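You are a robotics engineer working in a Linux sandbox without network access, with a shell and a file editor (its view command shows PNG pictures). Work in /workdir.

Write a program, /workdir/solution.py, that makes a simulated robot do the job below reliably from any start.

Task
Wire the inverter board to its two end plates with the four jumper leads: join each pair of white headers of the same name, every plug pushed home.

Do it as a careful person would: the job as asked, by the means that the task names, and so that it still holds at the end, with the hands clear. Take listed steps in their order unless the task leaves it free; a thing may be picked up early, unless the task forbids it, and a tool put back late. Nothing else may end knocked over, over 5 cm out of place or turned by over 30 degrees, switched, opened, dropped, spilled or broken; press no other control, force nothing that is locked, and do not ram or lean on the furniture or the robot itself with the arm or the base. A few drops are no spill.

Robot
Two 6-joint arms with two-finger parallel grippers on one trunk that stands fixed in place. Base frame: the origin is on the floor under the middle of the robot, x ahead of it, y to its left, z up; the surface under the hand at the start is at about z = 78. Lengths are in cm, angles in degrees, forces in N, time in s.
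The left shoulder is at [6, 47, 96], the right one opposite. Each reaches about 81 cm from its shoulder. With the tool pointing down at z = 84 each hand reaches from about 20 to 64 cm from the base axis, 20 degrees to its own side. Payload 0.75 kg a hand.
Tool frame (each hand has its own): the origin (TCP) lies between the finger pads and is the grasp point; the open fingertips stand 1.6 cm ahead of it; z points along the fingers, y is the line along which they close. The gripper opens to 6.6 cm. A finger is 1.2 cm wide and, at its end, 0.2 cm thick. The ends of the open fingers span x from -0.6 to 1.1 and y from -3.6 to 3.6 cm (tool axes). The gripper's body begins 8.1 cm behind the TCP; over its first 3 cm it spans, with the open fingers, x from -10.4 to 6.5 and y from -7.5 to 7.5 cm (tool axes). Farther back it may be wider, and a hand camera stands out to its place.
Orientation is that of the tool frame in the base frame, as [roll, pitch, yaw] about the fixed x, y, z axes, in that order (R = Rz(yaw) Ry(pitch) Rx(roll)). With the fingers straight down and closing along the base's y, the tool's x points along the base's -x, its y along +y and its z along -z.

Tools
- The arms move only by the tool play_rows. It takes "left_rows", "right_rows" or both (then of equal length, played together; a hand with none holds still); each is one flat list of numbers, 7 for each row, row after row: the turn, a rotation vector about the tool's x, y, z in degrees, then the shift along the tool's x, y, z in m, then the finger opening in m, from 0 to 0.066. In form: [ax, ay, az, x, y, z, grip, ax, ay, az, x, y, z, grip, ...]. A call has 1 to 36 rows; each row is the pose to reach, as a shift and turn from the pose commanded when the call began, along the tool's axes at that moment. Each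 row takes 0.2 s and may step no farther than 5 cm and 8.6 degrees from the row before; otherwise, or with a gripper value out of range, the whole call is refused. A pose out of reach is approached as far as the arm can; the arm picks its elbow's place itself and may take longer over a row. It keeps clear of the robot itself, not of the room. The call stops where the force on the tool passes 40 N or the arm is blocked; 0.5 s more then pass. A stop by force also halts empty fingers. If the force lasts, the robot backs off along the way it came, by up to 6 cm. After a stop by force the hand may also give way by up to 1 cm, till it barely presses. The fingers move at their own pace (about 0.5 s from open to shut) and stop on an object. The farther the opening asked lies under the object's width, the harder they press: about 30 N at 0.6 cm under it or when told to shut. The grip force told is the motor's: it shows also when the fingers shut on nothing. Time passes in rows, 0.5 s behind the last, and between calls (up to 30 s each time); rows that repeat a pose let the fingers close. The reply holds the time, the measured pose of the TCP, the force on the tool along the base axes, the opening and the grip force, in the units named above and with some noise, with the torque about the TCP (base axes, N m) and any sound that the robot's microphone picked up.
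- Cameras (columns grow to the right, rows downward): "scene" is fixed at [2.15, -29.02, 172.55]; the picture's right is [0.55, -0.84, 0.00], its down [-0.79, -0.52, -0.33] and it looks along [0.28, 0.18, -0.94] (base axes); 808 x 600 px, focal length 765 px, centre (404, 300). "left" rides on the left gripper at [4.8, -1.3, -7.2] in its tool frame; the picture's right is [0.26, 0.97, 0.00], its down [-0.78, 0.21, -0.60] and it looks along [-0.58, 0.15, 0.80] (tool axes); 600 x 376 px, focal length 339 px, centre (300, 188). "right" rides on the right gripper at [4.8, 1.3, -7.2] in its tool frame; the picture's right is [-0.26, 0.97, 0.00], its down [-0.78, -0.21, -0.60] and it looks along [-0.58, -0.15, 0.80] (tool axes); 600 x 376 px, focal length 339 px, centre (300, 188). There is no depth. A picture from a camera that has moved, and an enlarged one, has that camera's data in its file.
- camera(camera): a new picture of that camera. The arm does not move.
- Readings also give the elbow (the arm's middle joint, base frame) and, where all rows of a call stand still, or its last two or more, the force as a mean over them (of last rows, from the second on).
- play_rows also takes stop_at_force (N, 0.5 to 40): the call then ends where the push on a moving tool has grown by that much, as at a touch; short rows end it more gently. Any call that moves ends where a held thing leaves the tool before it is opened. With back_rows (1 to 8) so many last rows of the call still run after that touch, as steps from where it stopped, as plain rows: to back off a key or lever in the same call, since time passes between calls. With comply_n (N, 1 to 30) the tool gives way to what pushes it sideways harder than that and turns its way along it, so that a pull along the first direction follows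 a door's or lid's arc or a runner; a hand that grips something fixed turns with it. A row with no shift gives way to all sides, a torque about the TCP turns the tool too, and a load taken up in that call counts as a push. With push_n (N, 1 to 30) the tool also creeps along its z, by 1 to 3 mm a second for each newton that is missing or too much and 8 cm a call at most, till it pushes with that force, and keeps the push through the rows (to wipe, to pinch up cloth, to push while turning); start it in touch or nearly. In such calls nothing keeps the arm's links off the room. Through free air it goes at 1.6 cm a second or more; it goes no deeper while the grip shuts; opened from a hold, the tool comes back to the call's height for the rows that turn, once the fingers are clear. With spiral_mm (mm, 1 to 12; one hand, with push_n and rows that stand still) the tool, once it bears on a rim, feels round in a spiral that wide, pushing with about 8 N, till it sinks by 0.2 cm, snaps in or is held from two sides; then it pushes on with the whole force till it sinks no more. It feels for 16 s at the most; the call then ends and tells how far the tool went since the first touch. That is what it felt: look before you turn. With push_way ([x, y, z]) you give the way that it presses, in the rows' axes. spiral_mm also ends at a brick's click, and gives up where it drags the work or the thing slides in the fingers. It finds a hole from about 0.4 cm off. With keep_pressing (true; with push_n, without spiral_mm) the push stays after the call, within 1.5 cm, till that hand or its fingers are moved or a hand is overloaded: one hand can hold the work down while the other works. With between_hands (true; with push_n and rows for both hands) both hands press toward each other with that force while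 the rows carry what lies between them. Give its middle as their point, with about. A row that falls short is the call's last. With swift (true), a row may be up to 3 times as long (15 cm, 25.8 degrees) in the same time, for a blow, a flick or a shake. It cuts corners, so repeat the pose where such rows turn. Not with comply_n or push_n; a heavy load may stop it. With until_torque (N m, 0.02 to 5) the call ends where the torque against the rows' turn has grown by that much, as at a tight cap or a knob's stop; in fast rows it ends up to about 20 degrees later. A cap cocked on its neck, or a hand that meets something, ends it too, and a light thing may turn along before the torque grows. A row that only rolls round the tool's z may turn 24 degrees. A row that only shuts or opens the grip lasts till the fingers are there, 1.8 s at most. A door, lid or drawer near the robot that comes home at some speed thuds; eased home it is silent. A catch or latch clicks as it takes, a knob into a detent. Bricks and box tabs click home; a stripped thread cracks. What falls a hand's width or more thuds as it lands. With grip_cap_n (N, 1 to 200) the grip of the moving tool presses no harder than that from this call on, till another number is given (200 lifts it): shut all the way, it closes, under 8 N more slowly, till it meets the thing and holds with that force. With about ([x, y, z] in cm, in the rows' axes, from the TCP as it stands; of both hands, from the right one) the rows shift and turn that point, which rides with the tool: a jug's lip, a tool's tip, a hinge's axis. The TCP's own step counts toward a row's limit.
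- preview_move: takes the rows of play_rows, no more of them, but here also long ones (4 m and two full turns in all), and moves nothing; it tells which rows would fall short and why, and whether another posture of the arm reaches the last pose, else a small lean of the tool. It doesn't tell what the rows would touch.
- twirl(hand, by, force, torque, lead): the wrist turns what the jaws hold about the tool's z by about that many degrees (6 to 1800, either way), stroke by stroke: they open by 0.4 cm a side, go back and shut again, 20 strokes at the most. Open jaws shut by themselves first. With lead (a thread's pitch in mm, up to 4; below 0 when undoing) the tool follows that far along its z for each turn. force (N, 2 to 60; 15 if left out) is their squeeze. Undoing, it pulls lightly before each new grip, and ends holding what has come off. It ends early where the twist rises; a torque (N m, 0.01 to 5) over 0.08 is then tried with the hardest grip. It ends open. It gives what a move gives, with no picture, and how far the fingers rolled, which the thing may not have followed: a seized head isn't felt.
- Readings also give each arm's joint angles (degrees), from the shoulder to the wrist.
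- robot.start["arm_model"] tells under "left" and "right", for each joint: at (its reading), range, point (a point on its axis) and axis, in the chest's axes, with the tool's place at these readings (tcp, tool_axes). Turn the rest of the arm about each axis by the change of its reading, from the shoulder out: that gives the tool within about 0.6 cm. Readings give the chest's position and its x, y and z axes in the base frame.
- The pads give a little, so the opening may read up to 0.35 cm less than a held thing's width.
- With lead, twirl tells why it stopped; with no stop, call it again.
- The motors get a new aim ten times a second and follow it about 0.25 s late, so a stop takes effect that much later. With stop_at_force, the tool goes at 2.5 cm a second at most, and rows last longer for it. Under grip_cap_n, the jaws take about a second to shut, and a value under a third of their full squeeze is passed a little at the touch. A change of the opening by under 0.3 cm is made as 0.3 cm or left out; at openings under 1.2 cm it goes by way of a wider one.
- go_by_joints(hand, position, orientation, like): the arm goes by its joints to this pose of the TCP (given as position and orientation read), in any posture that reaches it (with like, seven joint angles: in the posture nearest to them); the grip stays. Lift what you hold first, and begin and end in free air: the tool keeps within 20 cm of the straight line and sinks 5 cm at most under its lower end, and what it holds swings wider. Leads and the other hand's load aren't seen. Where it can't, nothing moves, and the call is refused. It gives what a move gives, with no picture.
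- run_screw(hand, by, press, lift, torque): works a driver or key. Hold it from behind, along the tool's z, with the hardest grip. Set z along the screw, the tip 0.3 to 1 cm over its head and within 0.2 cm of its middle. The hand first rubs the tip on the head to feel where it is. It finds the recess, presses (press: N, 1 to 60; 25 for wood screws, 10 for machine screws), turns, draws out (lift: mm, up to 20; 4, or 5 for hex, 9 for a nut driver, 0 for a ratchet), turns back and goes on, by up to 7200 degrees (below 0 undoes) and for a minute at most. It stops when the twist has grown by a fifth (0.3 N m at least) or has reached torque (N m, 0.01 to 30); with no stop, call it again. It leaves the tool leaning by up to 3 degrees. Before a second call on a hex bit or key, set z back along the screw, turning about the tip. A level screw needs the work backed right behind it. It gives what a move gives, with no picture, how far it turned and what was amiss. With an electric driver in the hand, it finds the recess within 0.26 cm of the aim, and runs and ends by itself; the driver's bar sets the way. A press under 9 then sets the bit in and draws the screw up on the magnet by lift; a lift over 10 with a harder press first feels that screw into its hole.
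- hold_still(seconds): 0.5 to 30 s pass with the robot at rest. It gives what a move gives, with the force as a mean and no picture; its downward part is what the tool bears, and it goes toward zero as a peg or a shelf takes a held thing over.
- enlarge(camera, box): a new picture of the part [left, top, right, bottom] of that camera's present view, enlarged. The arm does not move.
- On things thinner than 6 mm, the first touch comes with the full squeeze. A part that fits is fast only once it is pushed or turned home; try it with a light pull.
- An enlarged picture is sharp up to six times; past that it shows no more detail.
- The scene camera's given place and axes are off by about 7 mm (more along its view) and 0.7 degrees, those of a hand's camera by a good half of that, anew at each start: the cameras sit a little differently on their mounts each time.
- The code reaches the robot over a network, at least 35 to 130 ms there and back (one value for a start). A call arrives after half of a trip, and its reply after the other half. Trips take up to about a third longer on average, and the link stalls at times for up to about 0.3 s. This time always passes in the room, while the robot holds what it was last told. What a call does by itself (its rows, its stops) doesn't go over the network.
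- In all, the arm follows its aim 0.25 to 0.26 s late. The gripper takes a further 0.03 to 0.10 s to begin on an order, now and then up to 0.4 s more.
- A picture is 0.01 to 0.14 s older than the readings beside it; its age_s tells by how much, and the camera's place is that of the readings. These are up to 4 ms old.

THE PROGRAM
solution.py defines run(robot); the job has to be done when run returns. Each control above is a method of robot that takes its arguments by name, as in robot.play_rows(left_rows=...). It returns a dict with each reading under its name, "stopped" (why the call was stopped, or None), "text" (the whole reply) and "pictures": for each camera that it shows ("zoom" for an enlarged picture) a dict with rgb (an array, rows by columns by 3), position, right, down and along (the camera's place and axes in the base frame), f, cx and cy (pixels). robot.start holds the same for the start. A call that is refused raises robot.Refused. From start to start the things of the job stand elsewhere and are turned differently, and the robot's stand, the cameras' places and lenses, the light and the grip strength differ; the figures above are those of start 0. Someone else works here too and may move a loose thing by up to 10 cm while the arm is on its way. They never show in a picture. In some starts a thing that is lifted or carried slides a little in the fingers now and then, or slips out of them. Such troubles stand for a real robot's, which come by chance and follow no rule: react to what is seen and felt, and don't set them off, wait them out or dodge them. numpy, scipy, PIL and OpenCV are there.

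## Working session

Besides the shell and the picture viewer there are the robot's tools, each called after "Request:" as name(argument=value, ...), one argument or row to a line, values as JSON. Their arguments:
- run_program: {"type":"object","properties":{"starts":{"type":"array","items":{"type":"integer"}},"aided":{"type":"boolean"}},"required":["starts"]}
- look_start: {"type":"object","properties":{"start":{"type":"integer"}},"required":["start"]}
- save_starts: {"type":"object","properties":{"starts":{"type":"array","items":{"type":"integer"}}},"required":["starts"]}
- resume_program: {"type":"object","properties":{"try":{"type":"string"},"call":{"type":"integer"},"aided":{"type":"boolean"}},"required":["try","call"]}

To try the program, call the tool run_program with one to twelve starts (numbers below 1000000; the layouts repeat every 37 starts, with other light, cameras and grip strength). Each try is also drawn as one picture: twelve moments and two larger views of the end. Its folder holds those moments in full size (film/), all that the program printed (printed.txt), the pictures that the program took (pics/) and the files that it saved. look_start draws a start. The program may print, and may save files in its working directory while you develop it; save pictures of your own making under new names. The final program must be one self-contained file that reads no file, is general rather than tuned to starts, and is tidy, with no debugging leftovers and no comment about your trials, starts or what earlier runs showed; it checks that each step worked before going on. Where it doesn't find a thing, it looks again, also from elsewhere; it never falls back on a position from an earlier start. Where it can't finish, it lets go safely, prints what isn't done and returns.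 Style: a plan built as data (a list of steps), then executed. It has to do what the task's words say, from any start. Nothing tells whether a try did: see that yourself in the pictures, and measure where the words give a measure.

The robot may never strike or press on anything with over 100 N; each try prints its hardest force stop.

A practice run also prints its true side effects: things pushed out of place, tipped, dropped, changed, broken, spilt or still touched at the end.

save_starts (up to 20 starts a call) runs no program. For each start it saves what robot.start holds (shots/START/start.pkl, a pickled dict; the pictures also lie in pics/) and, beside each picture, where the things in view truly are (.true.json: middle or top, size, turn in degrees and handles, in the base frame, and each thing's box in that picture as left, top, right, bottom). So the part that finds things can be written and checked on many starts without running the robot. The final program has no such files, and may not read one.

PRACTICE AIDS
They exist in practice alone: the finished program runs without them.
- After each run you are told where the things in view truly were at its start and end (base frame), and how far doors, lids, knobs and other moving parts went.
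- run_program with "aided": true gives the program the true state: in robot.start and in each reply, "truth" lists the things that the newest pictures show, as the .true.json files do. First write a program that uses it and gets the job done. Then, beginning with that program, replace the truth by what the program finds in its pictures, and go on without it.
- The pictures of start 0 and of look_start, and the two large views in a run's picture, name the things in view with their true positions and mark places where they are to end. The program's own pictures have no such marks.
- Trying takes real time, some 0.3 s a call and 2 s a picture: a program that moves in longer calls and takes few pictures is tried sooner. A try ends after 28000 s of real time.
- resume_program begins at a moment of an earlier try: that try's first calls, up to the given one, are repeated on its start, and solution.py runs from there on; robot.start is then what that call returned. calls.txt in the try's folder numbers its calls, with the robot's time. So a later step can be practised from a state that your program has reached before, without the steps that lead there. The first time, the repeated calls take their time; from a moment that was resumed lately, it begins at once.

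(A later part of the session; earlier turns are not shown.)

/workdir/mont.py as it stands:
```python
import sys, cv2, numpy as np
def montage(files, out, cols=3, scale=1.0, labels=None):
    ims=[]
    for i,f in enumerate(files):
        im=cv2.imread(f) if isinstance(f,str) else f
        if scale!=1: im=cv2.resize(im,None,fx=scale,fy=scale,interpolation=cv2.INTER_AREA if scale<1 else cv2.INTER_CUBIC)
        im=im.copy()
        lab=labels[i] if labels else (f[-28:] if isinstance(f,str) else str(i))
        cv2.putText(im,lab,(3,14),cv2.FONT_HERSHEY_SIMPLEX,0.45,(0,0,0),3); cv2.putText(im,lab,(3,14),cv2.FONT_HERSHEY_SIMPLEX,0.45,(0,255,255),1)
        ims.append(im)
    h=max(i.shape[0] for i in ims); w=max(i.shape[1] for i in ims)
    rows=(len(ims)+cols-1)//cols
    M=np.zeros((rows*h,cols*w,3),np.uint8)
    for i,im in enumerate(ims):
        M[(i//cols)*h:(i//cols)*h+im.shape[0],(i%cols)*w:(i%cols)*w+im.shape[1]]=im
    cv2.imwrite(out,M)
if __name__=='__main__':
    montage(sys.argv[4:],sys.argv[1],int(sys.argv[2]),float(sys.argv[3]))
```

```bash
cd /workdir; cat > lib0.py <<'EOF'
import numpy as np, cv2, pickle, time, os
from scipy.spatial.transform import Rotation as Rot

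def rpy(o): return Rot.from_euler('xyz', o, degrees=True).as_matrix()
def unit(v): v=np.asarray(v,float); return v/np.linalg.norm(v)
def rot(axis,deg): return Rot.from_rotvec(unit(axis)*np.radians(deg)).as_matrix()
DOWN=np.diag([-1.,1.,-1.])

class Bot:
    def __init__(s,robot):
        s.r=robot; s.last=robot.start; s.grip={'left':0.066,'right':0.066}; s.log=[]
    def pose(s,h): return np.array(s.last[h+'_position']), rpy(s.last[h+'_orientation'])
    def keep(s,rep,tag=''):
        if 'left_position' in rep: s.last=rep
        s.log.append((tag,rep)); return rep
    def rows(s,h,p,R,step=3.0,turn=7.0,grip=None,hold=0):
        p0,R0=s.pose(h)
        if grip is not None: s.grip[h]=grip
        d=R0.T@(np.array(p)-p0); rv=np.degrees(Rot.from_matrix(R0.T@R).as_rotvec())
        n=max(1,int(np.ceil(max(np.linalg.norm(d)/step,np.linalg.norm(rv)/turn))))
        out=[]
        for i in list(range(1,n+1))+[n]*hold:
            out+=list(rv*i/n)+list(d*i/n/100)+[s.grip[h]]
        return [float(x) for x in out]
    def move(s,h,p,R,step=3.0,turn=7.0,grip=None,hold=0,**kw):
        rep=s.r.play_rows(**{h+'_rows':s.rows(h,p,R,step,turn,grip,hold)},**kw)
        s.keep(rep,'move')
        q,Q=s.pose(h)
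        print('move',h,np.round(p,2),'->',q,'err',np.round(q-p,2),np.round(np.degrees(Rot.from_matrix(Q@R.T).as_rotvec()),1),'F',rep[h+'_contact_force'],'w',rep[h+'_grip_width'],rep['stopped'],'t',rep['clock'])
        return rep
    def cam(s,c,tag=''): return s.keep(s.r.camera(camera=c),tag)['pictures'][c]
    def zoom(s,c,box,tag=''): return s.keep(s.r.enlarge(camera=c,box=[float(b) for b in box]),tag)['pictures']['zoom']
    def save(s,name='log.pkl'): pickle.dump(s.log,open(name,'wb'))
def project(pic,P):
    d=np.asarray(P,float)-pic['position']
    z=d@pic['along']
    return np.stack([pic['cx']+pic['f']*(d@pic['right'])/z, pic['cy']+pic['f']*(d@pic['down'])/z],-1)
EOF
cat > exp.py <<'EOF'
def run(robot):
    print(os.getcwd(), os.listdir('.'), os.path.exists('/workdir/lib0.py'))
    print([m for m in dir(robot) if not m.startswith('_')])
    b=Bot(robot)
    r=robot.preview_move(left_rows=b.rows('left',[33,0,92],DOWN)); print(r)
    r=b.move('left',[35,0,88],DOWN); print(r['text'], r['pictures'].keys())
    t=time.time()
    r=robot.camera(camera='left'); print(r['text'], r.keys(), time.time()-t)
    t=time.time()
    r=robot.enlarge(camera='left',box=[200,100,400,225]); print(r['text'], r.keys(), time.time()-t, {k:(v.shape if hasattr(v,'shape') and v.ndim>1 else v) for k,v in r['pictures']['zoom'].items()})
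    t=time.time()
    r=robot.enlarge(camera='left',box=[0,0,600,376]); print(r['text'], time.time()-t, {k:(v.shape if hasattr(v,'shape') and v.ndim>1 else v) for k,v in r['pictures']['zoom'].items()})
    r=robot.enlarge(camera='left',box=[250,138,350,238]); print(r['text'], {k:(v.shape if hasattr(v,'shape') and v.ndim>1 else v) for k,v in r['pictures']['zoom'].items()})
    r=robot.enlarge(camera='scene',box=[310,160,450,270]); print(r['text'], {k:(v.shape if hasattr(v,'shape') and v.ndim>1 else v) for k,v in r['pictures']['zoom'].items()})
    r=robot.enlarge(camera='scene',box=[460,250,600,360])
    r=robot.enlarge(camera='scene',box=[350,270,484,370])
    b.move('left',[26,10,83],DOWN)
    p=b.cam('left')
    for P in [[27.5,13.7,78.4],[29.8,9.6,78.4]]:
        u=project(p,P); print(u)
        b.zoom('left',[max(0,u[0]-75),max(0,u[1]-50),u[0]+75,u[1]+50])
    b.move('left',[26,10,88],DOWN)
    b.move('left',[37,0,86],DOWN)
    p=b.cam('left')
    b.zoom('left',[150,20,450,208])
    b.save()
EOF
cat lib0.py exp.py > solution.py
```

```text
(no output)
```

Request:
run_program(
  starts=[0],
  aided=true,
)

```text
start 0: the program ran to its end; ended at 7 s after 17 calls; force stops 0; side effects: none; picture: runs/004_start0/film.png
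truly, at the start (base frame, cm): jumper lead middle [28.3, 3.2, 78.2]; white jumper plug middle [27.5, 13.7, 78.4], turned -176.0 degrees; white jumper plug middle [29.1, -7.2, 78.4], turned 4.0 degrees; jumper lead middle [31.2, -34.7, 78.2]; white jumper plug middle [28.7, -24.5, 78.4], turned -167.0 degrees; white jumper plug middle [33.6, -44.9, 78.4], turned 13.0 degrees; jumper lead middle [30.4, -0.9, 78.2]; white jumper plug middle [29.8, 9.6, 78.4], turned -177.0 degrees; white jumper plug middle [31.0, -11.4, 78.4], turned 3.0 degrees; jumper lead middle [32.4, -29.9, 78.2]; white jumper plug middle [30.0, -19.7, 78.4], turned -167.0 degrees; white jumper plug middle [34.8, -40.1, 78.4], turned 13.0 degrees; wiring chart middle [53.1, -3.5, 84.2], turned -90.0 degrees; fan plate of the leaning inverter of the left stac middle [61.4, 1.1, 79.8], turned -90.0 degrees; ink pad middle [59.0, 13.8, 78.8], turned -90.0 degrees; fan rotor of the leaning inverter of the left stac middle [62.7, 1.1, 80.4], turned to 0.0 degrees (shut 0.0, open 360.0)
truly, at the end (base frame, cm): jumper lead middle [28.3, 3.2, 78.2]; white jumper plug middle [27.5, 13.7, 78.4], turned -176.0 degrees; white jumper plug middle [29.1, -7.2, 78.4], turned 4.0 degrees; jumper lead middle [31.2, -34.7, 78.2]; white jumper plug middle [28.7, -24.5, 78.4], turned -167.0 degrees; white jumper plug middle [33.6, -44.9, 78.4], turned 13.0 degrees; jumper lead middle [30.4, -0.9, 78.2]; white jumper plug middle [29.8, 9.6, 78.4], turned -177.0 degrees; white jumper plug middle [31.0, -11.4, 78.4], turned 3.0 degrees; jumper lead middle [32.4, -29.9, 78.2]; white jumper plug middle [30.0, -19.7, 78.4], turned -167.0 degrees; white jumper plug middle [34.8, -40.1, 78.4], turned 13.0 degrees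; wiring chart middle [53.1, -3.5, 84.2], turned -90.0 degrees; fan plate of the leaning inverter of the left stac middle [61.4, 1.1, 79.8], turned -90.0 degrees; terminal knob middle [58.5, -12.6, 79.1], turned -90.0 degrees; ink pad middle [59.0, 13.8, 78.8], turned -90.0 degrees
truly, parts that move: fan rotor of the leaning inverter of the left stac turns from 0 (shut) to 360 (open) degrees: 0 at the start, 0 to 0 on the way, 0 at the end
, -1.8, 4.0]
left_ft_torque: [0.24, 0.18, -0.04]
left_grip_width: 6.6
left_grasp_force: 0.1
left_joint angles: [58.3, 45.4, 0.0, 52.4, 0.0, 81.9, 58.3]
left_elbow: [19.39, 25.29, 112.79]
right_position: [31.11, -36.15, 110.49]
right_orientation: [-179.8, -0.7, -179.9]
right_contact_force: [2.8, 1.4, 2.5]
right_ft_torque: [-0.17, 0.15, -0.02]
right_grip_width: 6.6
right_grasp_force: 0.0
right_joint angles: [23.3, -15.2, 0.0, 97.7, 0.1, 98.3, 23.2]
right_elbow: [4.01, -47.8, 126.5]
left joints allow a turn about the tool's z of: [230.0, -110.0]
chest position: [-0.0, 0.0, 96.0]
chest axes: [[1.0, 0.0, 0.0], [0.0, 1.0, 0.0], [0.0, 0.0, 1.0]] dict_keys([])
taken dict_keys(['stopped', 'text', 'taken', 'truth', 'pictures']) 0.3634805679321289
3.00 times; it has an f, cx and cy of its own dict_keys(['stopped', 'text', '3.00 times; it has an f, cx and cy of its own', 'truth', 'pictures']) 0.2894015312194824 {'position': array([30.26, -1.49, 96.07]), 'right': array([-0.257 ,  0.9664, -0.0081]), 'down': array([0.773 , 0.2105, 0.5985]), 'along': array([ 0.5801,  0.1475, -0.8011]), 'f': 1017.6, 'cx': 300.0, 'cy': 264.5, 'age_s': 0.025, 'rgb': (376, 600, 3)}
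1.00 times; it has an f, cx and cy of its own 0.25359368324279785 {'position': array([30.26, -1.49, 96.05]), 'right': array([-0.257 ,  0.9664, -0.0079]), 'down': array([0.7731, 0.2104, 0.5984]), 'along': array([ 0.58  ,  0.1476, -0.8011]), 'f': 339.2, 'cx': 300.0, 'cy': 188.0, 'age_s': 0.028, 'rgb': (376, 600, 3)}
3.76 times; it has an f, cx and cy of its own {'position': array([30.25, -1.49, 96.04]), 'right': array([-0.2569,  0.9664, -0.0077]), 'down': array([0.7731, 0.2103, 0.5984]), 'along': array([ 0.5799,  0.1478, -0.8011]), 'f': 1275.4, 'cx': 300.0, 'cy': 188.0, 'age_s': 0.041, 'rgb': (376, 600, 3)}
5.45 times; it has an f, cx and cy of its own {'position': array([  2.15, -29.02, 172.55]), 'right': array([ 0.5469, -0.8372,  0.    ]), 'down': array([-0.789 , -0.5155, -0.3343]), 'along': array([ 0.2799,  0.1828, -0.9425]), 'f': 4174.6, 'cx': 534.9, 'cy': 763.6, 'age_s': 0.063, 'rgb': (600, 808, 3)}
move left [26 10 83] -> [25.93 10.01 81.82] err [-0.07  0.01 -1.18] [ 0.7  0.3 -0. ] F [4.5, -8.6, -5.2] w 6.6 None t 3.8
[383.51564467 178.22026615]
[267.16298764 202.87630938]
move left [26 10 88] -> [25.67 10.49 87.73] err [-0.33  0.49 -0.27] [0.4 0.3 0.1] F [0.0, -0.9, -6.1] w 6.6 None t 5.2
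move left [37  0 86] -> [37.05 -0.44 87.29] err [ 0.05 -0.44  1.29] [-0.7 -0.3 -0.2] F [-9.0, 11.9, -0.8] w 6.6 None t 7.1
```

```bash
cd /workdir; ls -R runs/004_start0 | head -70; head -c 3500 runs/004_start0/printed.txt; cat runs/004_start0/calls.txt | cut -c1-150; ls
```

```text
runs/004_start0:
calls.txt
film
film.png
log.pkl
pics
printed.txt
solution.py

runs/004_start0/film:
00_0s.png
01_0s.png
02_0s.png
03_5s.png
04_5s.png
05_5s.png
06_5s.png
07_5s.png
08_5s.png
09_7s.png
10_7s.png
11_7s.png

runs/004_start0/pics:
000_left.json
000_left.png
000_right.json
000_right.png
000_scene.json
000_scene.png
003_left.json
003_left.png
004_zoom.json
004_zoom.png
005_zoom.json
005_zoom.png
006_zoom.json
006_zoom.png
007_zoom.json
007_zoom.png
008_zoom.json
008_zoom.png
009_zoom.json
009_zoom.png
011_left.json
011_left.png
012_zoom.json
012_zoom.png
013_zoom.json
013_zoom.png
017_left.json
017_left.png
018_zoom.json
018_zoom.png
/workdir/runs/004_start0 ['.link', 'solution.py', 'printed.txt', 'pics'] True
['Refused', 'start']
{'stopped': None, 'text': 'every row is in reach', 'every row is in reach': '', 'truth': [{'name': 'jumper lead', 'centre': [28.3, 3.2, 78.2], 'corners': [[29.0, -6.2, 78.4], [27.6, 12.7, 78.4], [27.6, 12.7, 78.4], [29.0, -6.2, 78.4]], 'top_z': 78.5}, {'name': 'white jumper plug', 'centre': [27.5, 13.7, 78.4], 'size': [1.1, 0.9, 2.0], 'yaw': -176.0, 'tilt': 90, 'foot_top_z': [78.0, 78.9]}, {'name': 'white jumper plug', 'centre': [29.1, -7.2, 78.4], 'size': [1.1, 0.9, 2.0], 'yaw': 4.0, 'tilt': 90, 'foot_top_z': [78.0, 78.9]}, {'name': 'jumper lead', 'centre': [31.2, -34.7, 78.2], 'corners': [[33.4, -44.0, 78.4], [29.0, -25.5, 78.4], [29.0, -25.5, 78.4], [33.4, -44.0, 78.4]], 'top_z': 78.5}, {'name': 'white jumper plug', 'centre': [28.7, -24.5, 78.4], 'size':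 [1.1, 0.9, 2.0], 'yaw': -167.0, 'tilt': 90, 'foot_top_z': [78.0, 78.9]}, {'name': 'white jumper plug', 'centre': [33.6, -44.9, 78.4], 'size': [1.1, 0.9, 2.0], 'yaw': 13.0, 'tilt': 90, 'foot_top_z': [78.0, 78.9]}, {'name': 'jumper lead', 'centre': [30.4, -0.9, 78.2], 'corners': [[30.9, -10.4, 78.4], [29.8, 8.6, 78.4], [29.8, 8.6, 78.4], [30.9, -10.4, 78.4]], 'top_z': 78.5}, {'name': 'white jumper plug', 'centre': [29.8, 9.6, 78.4], 'size': [1.1, 0.9, 2.0], 'yaw': -177.0, 'tilt': 90, 'foot_top_z': [78.0, 78.9]}, {'name': 'white jumper plug', 'centre': [31.0, -11.4, 78.4], 'size': [1.1, 0.9, 2.0], 'yaw': 3.0, 'tilt': 90, 'foot_top_z': [78.0, 78.9]}, {'name': 'jumper lead', 'centre': [32.4, -29.9, 78.2], 'corners': [[34.6, -39.2, 78.4], [30.3, -20.7, 78.4], [30.3, -20.7, 78.4], [34.6, -39.2, 78.4]], 'top_z': 78.5}, {'name': 'white jumper plug', 'centre': [30.0, -19.7, 78.4], 'size': [1.1, 0.9, 2.0], 'yaw': -167.0, 'tilt': 90, 'foot_top_z': [78.0, 78.9]}, {'name': 'white jumper plug', 'centre': [34.8, -40.1, 78.4], 'size': [1.1, 0.9, 2.0], 'yaw': 13.0, 'tilt': 90, 'foot_top_z': [78.0, 78.9]}, {'name': 'wiring chart', 'centre': [53.1, -3.5, 84.2], 'size': [20.0, 5.8, 12.4], 'yaw': -90.0, 'tilt': 0, 'foot_top_z': [78.0, 90.4]}, {'name': 'fan plate of the leaning inverter of the left stac', 'centre': [61.4, 1.1, 79.8], 'size': [8.8, 8.0, 4.0], 'yaw': -90.0, 'tilt': 156, 'foot_top_z': [76.4, 83.3]}, {'name': 'ink pad', 'centre': [59.0, 13.8, 78.8], 'size': [11.0, 14.4, 1.6], 'yaw': -90.0, 'tilt': 0, 'foot_top_z': [78.0, 79.6]}, {'name': 'fan rotor of the leaning inverter of the left stac', 'centre': [62.7, 1.1, 80.4], 'moves': 'turns', 'axis': [-0.4, 0.0, -0.92], 'pivot': [62.2, 1.1, 79.4], 'now': 0.0, 'shut_open': [0.0, 360.0]}], 'pictures': {}}
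move left [35  0 88] -> [35.13 -0.15 88.86] err [ 0.13 -0.15  0.86] [-0.4 -0.3  0.1] F [1.2, -1.8, 4.0] w 6.6 None t 1.6
clock: 1.6
left_position: [35.13, -0.15, 88.86]
left_orientation: [-179.6, 0.3, -179.9]
left_contact_force: [1.2, -1.8, 4.0]
left_ft_torque: [0.24, 0.18, -0.04]
left_grip_width: 6.6
left_grasp_force: 0.1
left_joint angles: [58.3, 45.4, 0.0, 52.4, 0.0, 81.9, 58.3]
left_elbow: [19.39, 25.29, 112.79]
right_position: [31.11, -36.15, 110.49]
right_orientation: [-179.8, -0.7, -179.9]
right_contact_force: [2.8, 1.4, 2.5]
right_ft_torque: [-0.17, 0.15, -0.02]
right_grip_width: 6.6
right_grasp_force: 0.0
right_joint angles: [23.3, -15.2, 0.0, 97.7, 0.1, 98.3, 23.2]
right_elbow: [4.01, -47.8, 126.5]
left joints allow a turn about the tool's z of: [230.0, -110.0]
chest position: [-0.0, 0.0, 96.0]
chest axes: [[1.0, 0.0, 0.0], [0.0, 1.0, 0.0], [01 0.1 s preview_move
2 1.6 s play_rows
3 1.7 s camera
4 1.8 s enlarge
5 1.8 s enlarge
6 1.9 s enlarge
7 2.0 s enlarge
8 2.1 s enlarge
9 2.2 s enlarge
10 3.8 s play_rows
11 3.9 s camera
12 4.0 s enlarge
13 4.0 s enlarge
14 5.2 s play_rows
15 7.1 s play_rows
16 7.2 s camera
17 7.2 s enlarge
exp.py
lib0.py
mont.py
pics
runs
shots
solution.py
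start0
tmp
```

View /workdir/runs/004_start0/film.png

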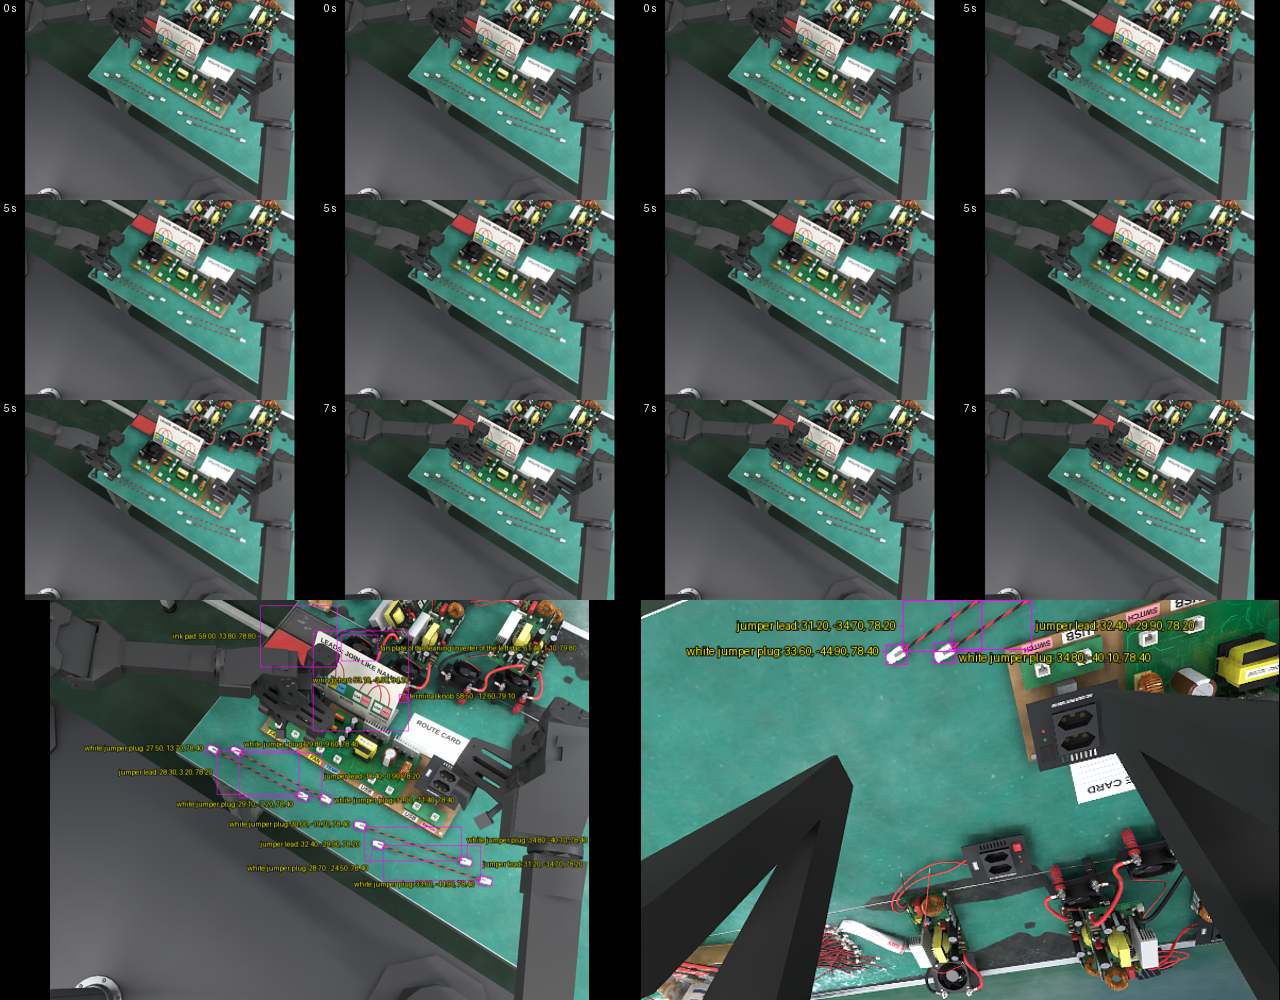

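```bash
cd /workdir; P=runs/004_start0/pics; python3 mont.py tmp/m1.png 3 1 $P/003_left.png $P/004_zoom.png $P/006_zoom.png $P/011_left.png $P/012_zoom.png $P/013_zoom.png $P/017_left.png $P/018_zoom.png; python3 mont.py tmp/m2.png 2 1 $P/007_zoom.png $P/008_zoom.png $P/009_zoom.png
```

```text
(no output)
```

View /workdir/tmp/m1.png

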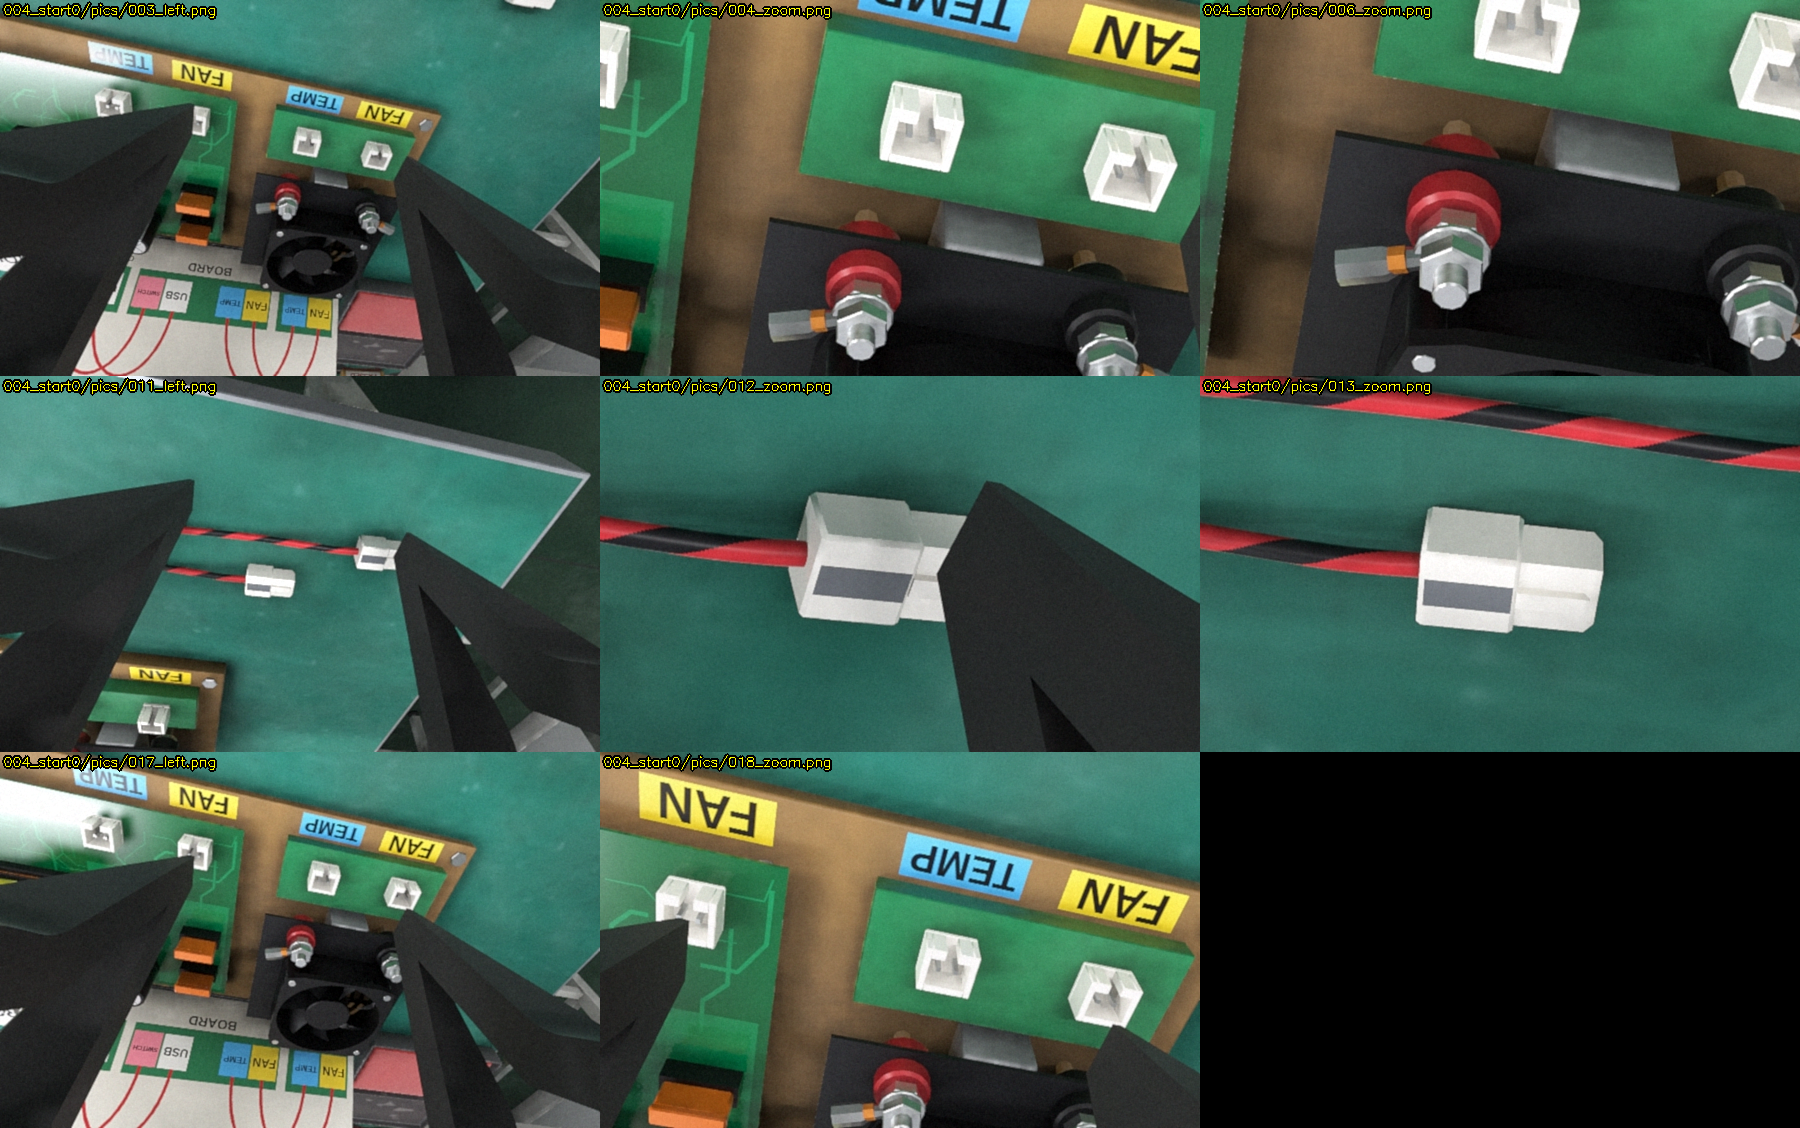

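View /workdir/tmp/m2.png

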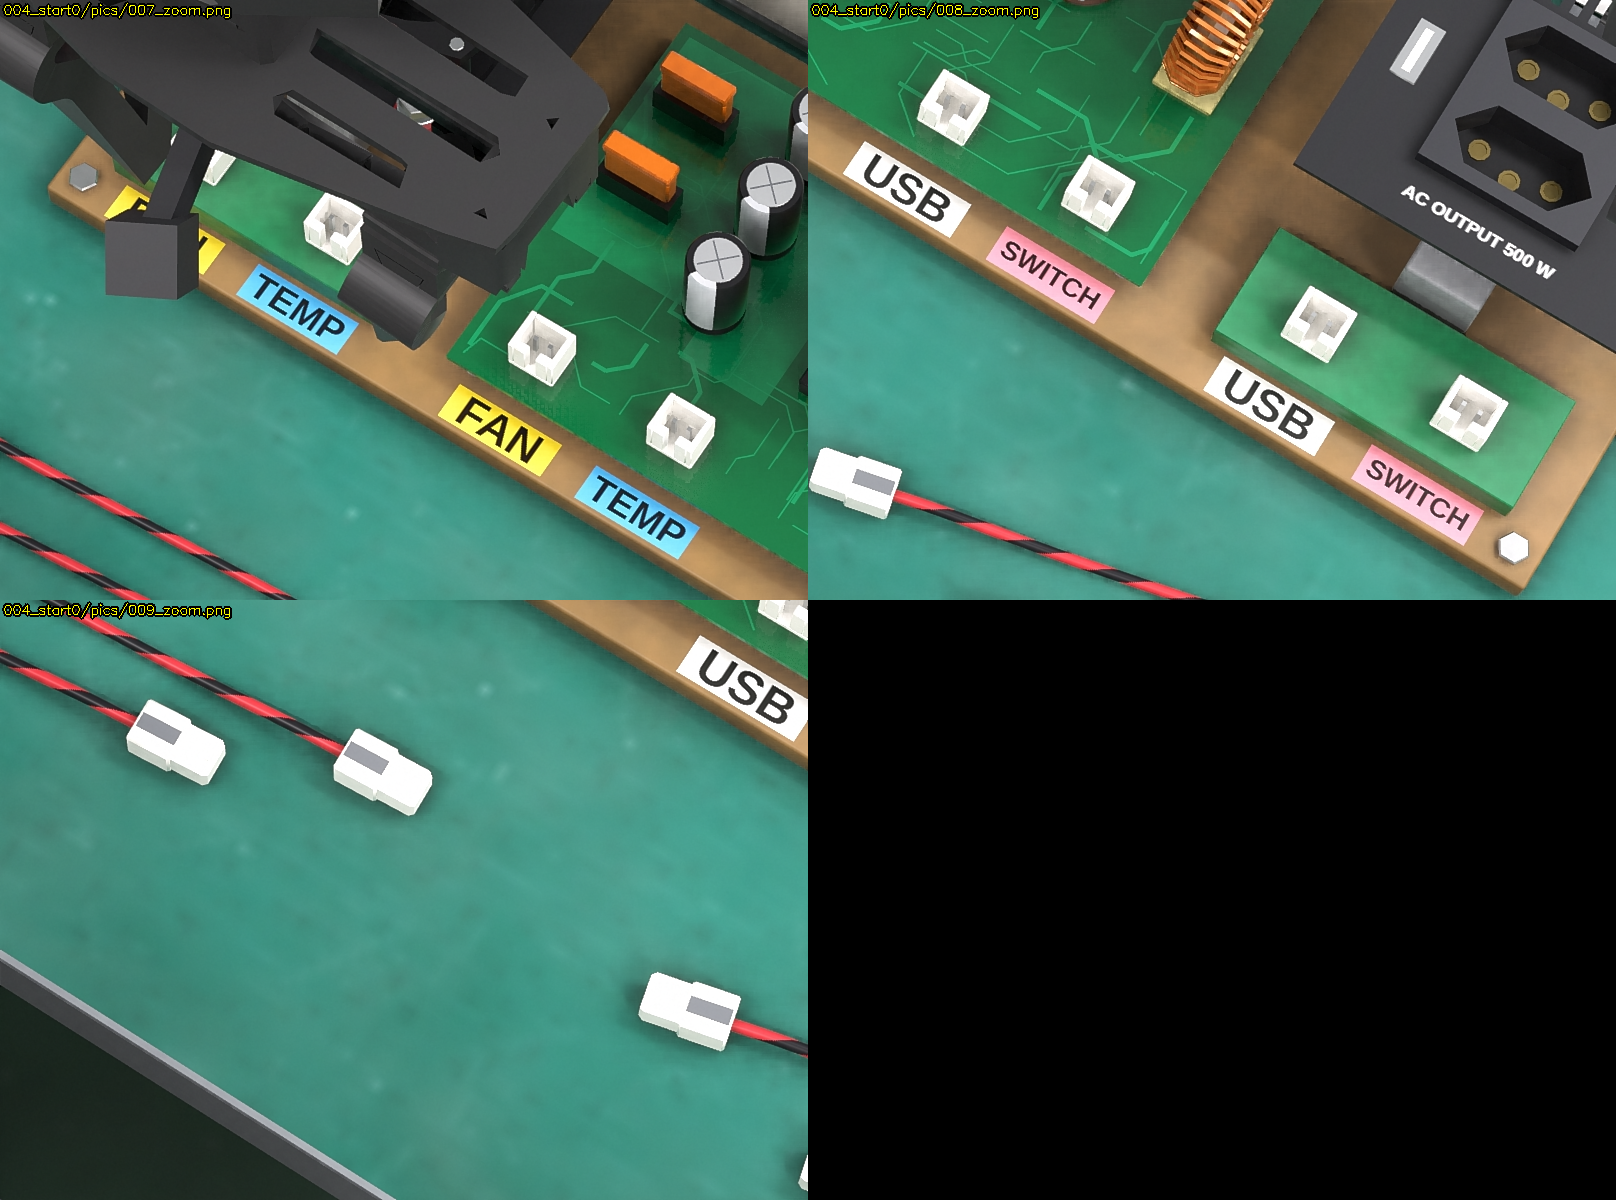

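```bash
cd /workdir; cat > kin.py <<'EOF'
class Kin:
    USED=[0,1,3,4,5,6]
    def __init__(s,start,h):
        m=start['arm_model'][h]; C=np.array(start['chest axes']).T; c=np.array(start['chest position'])
        s.at=np.radians(np.array(m['at'])[s.USED]); s.rng=np.radians(np.array(m['range'])[s.USED])
        s.pt=np.array(m['point'])[s.USED]@C.T+c
        ax=np.array(m['axis'])[s.USED]@C.T; s.ax=ax/np.linalg.norm(ax,axis=1)[:,None]
        s.p0=C@np.array(m['tcp'])+c
        s.R0=Rot.from_matrix(C@np.array(m['tool_axes']).T).as_matrix()
    def fk(s,q):
        R=np.eye(3); t=np.zeros(3); pts=[]; axs=[]
        Rs=Rot.from_rotvec(s.ax*(q-s.at)[:,None]).as_matrix()
        for i in range(6):
            pts.append(R@s.pt[i]+t); axs.append(R@s.ax[i])
            t=t+R@(s.pt[i]-Rs[i]@s.pt[i]); R=R@Rs[i]
        p=R@s.p0+t; axs=np.array(axs); pts=np.array(pts)
        J=np.vstack([np.cross(axs,p-pts).T,axs.T])
        return p,R@s.R0,J,pts
    def ik(s,p,R,q,iters=40):
        q=np.array(q,float); W=np.array([1,1,1,15,15,15.])
        for _ in range(iters):
            a,A,J,_=s.fk(q)
            e=np.r_[p-a,Rot.from_matrix(R@A.T).as_rotvec()]*W
            if np.linalg.norm(e)<1e-4: break
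            J=J*W[:,None]
            d=np.linalg.solve(J.T@J+0.05*np.eye(6),J.T@e)
            q=q+d/max(1,np.abs(d).max()/0.4)
        return q,np.linalg.norm(e)
EOF
cat > exp.py <<'EOF'
def run(robot):
    b=Bot(robot); h='left'; K=Kin(robot.start,h)
    data=[]
    pc,Rc=b.pose(h)
    def goq(q,n=2,hold=0,tag=''):
        nonlocal pc,Rc
        p,R,_,_=K.fk(q)
        d=Rc.T@(p-pc); rv=np.degrees(Rot.from_matrix(Rc.T@R).as_rotvec())
        n=max(n,int(np.ceil(max(np.linalg.norm(d)/3,np.linalg.norm(rv)/7))))
        out=[]
        for i in list(range(1,n+1))+[n]*hold: out+=list(rv*i/n)+list(d*i/n/100)+[0.066]
        rep=robot.play_rows(left_rows=[float(x) for x in out]); pc,Rc=p,R
        data.append((tag,q.copy(),{k:v for k,v in rep.items() if k.startswith('left') or k=='clock'}))
    def still(t,q):
        rep=robot.hold_still(seconds=t); data.append(('still',q.copy(),{k:v for k,v in rep.items() if k.startswith('left') or k=='clock'}))
    R=rot([0,1,0],-55)@DOWN
    q0,e=K.ik(np.array([38,5,90.]),R,K.at); print(np.degrees(q0),e)
    goq(q0,tag='go')
    for t in [0.5,0.5,1,2,4,8]: still(t,q0)
    for a in list(np.arange(0.25,3.01,0.25))+list(np.arange(2.75,-3.01,-0.25))+list(np.arange(-2.75,0.01,0.25)):
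        goq(q0+np.radians(a)*np.array([1,1,-1,1,1,1]),n=1,hold=0,tag='sweep')
    for t in [0.5,0.5,1,2,4,8]: still(t,q0)
    rng=np.random.default_rng(0)
    for i in range(40):
        goq(q0+np.radians(rng.normal(0,1.2,6)),n=2,hold=2,tag='rand')
    pickle.dump((robot.start['arm_model'],data),open('ident.pkl','wb'))
EOF
cat lib0.py kin.py exp.py > solution.py
```

```text
(no output)
```

Request:
run_program(
  starts=[0,1],
)

```text
start 0: the program ran to its end; ended at 134 s after 101 calls; force stops 0; side effects: none; picture: runs/005_start0/film.png
truly, at the start (base frame, cm): jumper lead middle [28.3, 3.2, 78.2]; white jumper plug middle [27.5, 13.7, 78.4], turned -176.0 degrees; white jumper plug middle [29.1, -7.2, 78.4], turned 4.0 degrees; jumper lead middle [31.2, -34.7, 78.2]; white jumper plug middle [28.7, -24.5, 78.4], turned -167.0 degrees; white jumper plug middle [33.6, -44.9, 78.4], turned 13.0 degrees; jumper lead middle [30.4, -0.9, 78.2]; white jumper plug middle [29.8, 9.6, 78.4], turned -177.0 degrees; white jumper plug middle [31.0, -11.4, 78.4], turned 3.0 degrees; jumper lead middle [32.4, -29.9, 78.2]; white jumper plug middle [30.0, -19.7, 78.4], turned -167.0 degrees; white jumper plug middle [34.8, -40.1, 78.4], turned 13.0 degrees; wiring chart middle [53.1, -3.5, 84.2], turned -90.0 degrees; fan plate of the leaning inverter of the left stac middle [61.4, 1.1, 79.8], turned -90.0 degrees; ink pad middle [59.0, 13.8, 78.8], turned -90.0 degrees; fan rotor of the leaning inverter of the left stac middle [62.7, 1.1, 80.4], turned to 0.0 degrees (shut 0.0, open 360.0)
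truly, at the end (base frame, cm): jumper lead middle [28.3, 3.2, 78.2]; white jumper plug middle [27.5, 13.7, 78.4], turned -176.0 degrees; white jumper plug middle [29.1, -7.2, 78.4], turned 4.0 degrees; jumper lead middle [31.2, -34.7, 78.2]; white jumper plug middle [28.7, -24.5, 78.4], turned -167.0 degrees; white jumper plug middle [33.6, -44.9, 78.4], turned 13.0 degrees; jumper lead middle [30.4, -0.9, 78.2]; white jumper plug middle [29.8, 9.6, 78.4], turned -177.0 degrees; white jumper plug middle [31.0, -11.4, 78.4], turned 3.0 degrees; jumper lead middle [32.4, -29.9, 78.2]; white jumper plug middle [30.0, -19.7, 78.4], turned -167.0 degrees; white jumper plug middle [34.8, -40.1, 78.4], turned 13.0 degrees; wiring chart middle [53.1, -3.5, 84.2], turned -90.0 degrees; ink pad middle [59.0, 13.8, 78.8], turned -90.0 degrees; fan plate of the leaning inverter of the left stac middle [61.4, 1.1, 79.8], turned -90.0 degrees; fan rotor of the leaning inverter of the left stac middle [62.7, 1.1, 80.4], turned to 0.0 degrees (shut 0.0, open 360.0)
truly, parts that move: fan rotor of the leaning inverter of the left stac turns from 0 (shut) to 360 (open) degrees: 0 at the start, 0 to 0 on the way, 0 at the end
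[ 69.5693061   30.47087452  94.90110188 -68.46795768  55.56479227
 112.07141653] 2.1479900294671488e-07

start 1: the program ran to its end; ended at 132 s after 101 calls; force stops 0; side effects: none; picture: runs/005_start1/film.png
truly, at the start (base frame, cm): jumper lead middle [27.8, 11.8, 78.2]; white jumper plug middle [28.5, 22.3, 78.4], turned 176.0 degrees; white jumper plug middle [27.1, 1.4, 78.4], turned -4.0 degrees; jumper lead middle [26.6, -16.6, 78.2]; white jumper plug middle [26.5, -6.1, 78.4], turned -180.0 degrees; white jumper plug middle [26.6, -27.0, 78.4], turned 0.0 degrees; jumper lead middle [33.7, 13.2, 78.2]; white jumper plug middle [35.7, 23.5, 78.4], turned 169.0 degrees; white jumper plug middle [31.8, 2.9, 78.4], turned -11.0 degrees; jumper lead middle [33.5, -17.9, 78.2]; white jumper plug middle [30.4, -7.9, 78.4], turned -163.0 degrees; white jumper plug middle [36.6, -27.9, 78.4], turned 17.0 degrees; wiring chart middle [53.1, 6.5, 84.2], turned -90.0 degrees; route card middle [53.8, -13.0, 78.1], turned -87.0 degrees; terminal knob middle [57.8, 13.5, 79.1], turned -90.0 degrees; fan plate of the leaning inverter of the left stac middle [61.4, 11.1, 79.8], turned -90.0 degrees
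truly, at the end (base frame, cm): jumper lead middle [27.8, 11.8, 78.2]; white jumper plug middle [28.5, 22.3, 78.4], turned 176.0 degrees; white jumper plug middle [27.1, 1.4, 78.4], turned -4.0 degrees; jumper lead middle [26.6, -16.6, 78.2]; white jumper plug middle [26.5, -6.1, 78.4], turned -180.0 degrees; white jumper plug middle [26.6, -27.0, 78.4], turned 0.0 degrees; jumper lead middle [33.7, 13.2, 78.2]; white jumper plug middle [35.7, 23.5, 78.4], turned 169.0 degrees; white jumper plug middle [31.8, 2.9, 78.4], turned -11.0 degrees; jumper lead middle [33.5, -17.9, 78.2]; white jumper plug middle [30.4, -7.9, 78.4], turned -163.0 degrees; white jumper plug middle [36.6, -27.9, 78.4], turned 17.0 degrees; wiring chart middle [53.1, 6.5, 84.2], turned -90.0 degrees; terminal knob middle [58.5, -2.6, 79.1], turned -90.0 degrees; terminal knob middle [57.8, 13.5, 79.1], turned -90.0 degrees; fan plate of the leaning inverter of the left stac middle [61.4, 11.1, 79.8], turned -90.0 degrees
[ 69.56752389  30.47314381  94.9219782  -68.46860894  55.56748016
 112.10386759] 9.111618410249795e-06
```

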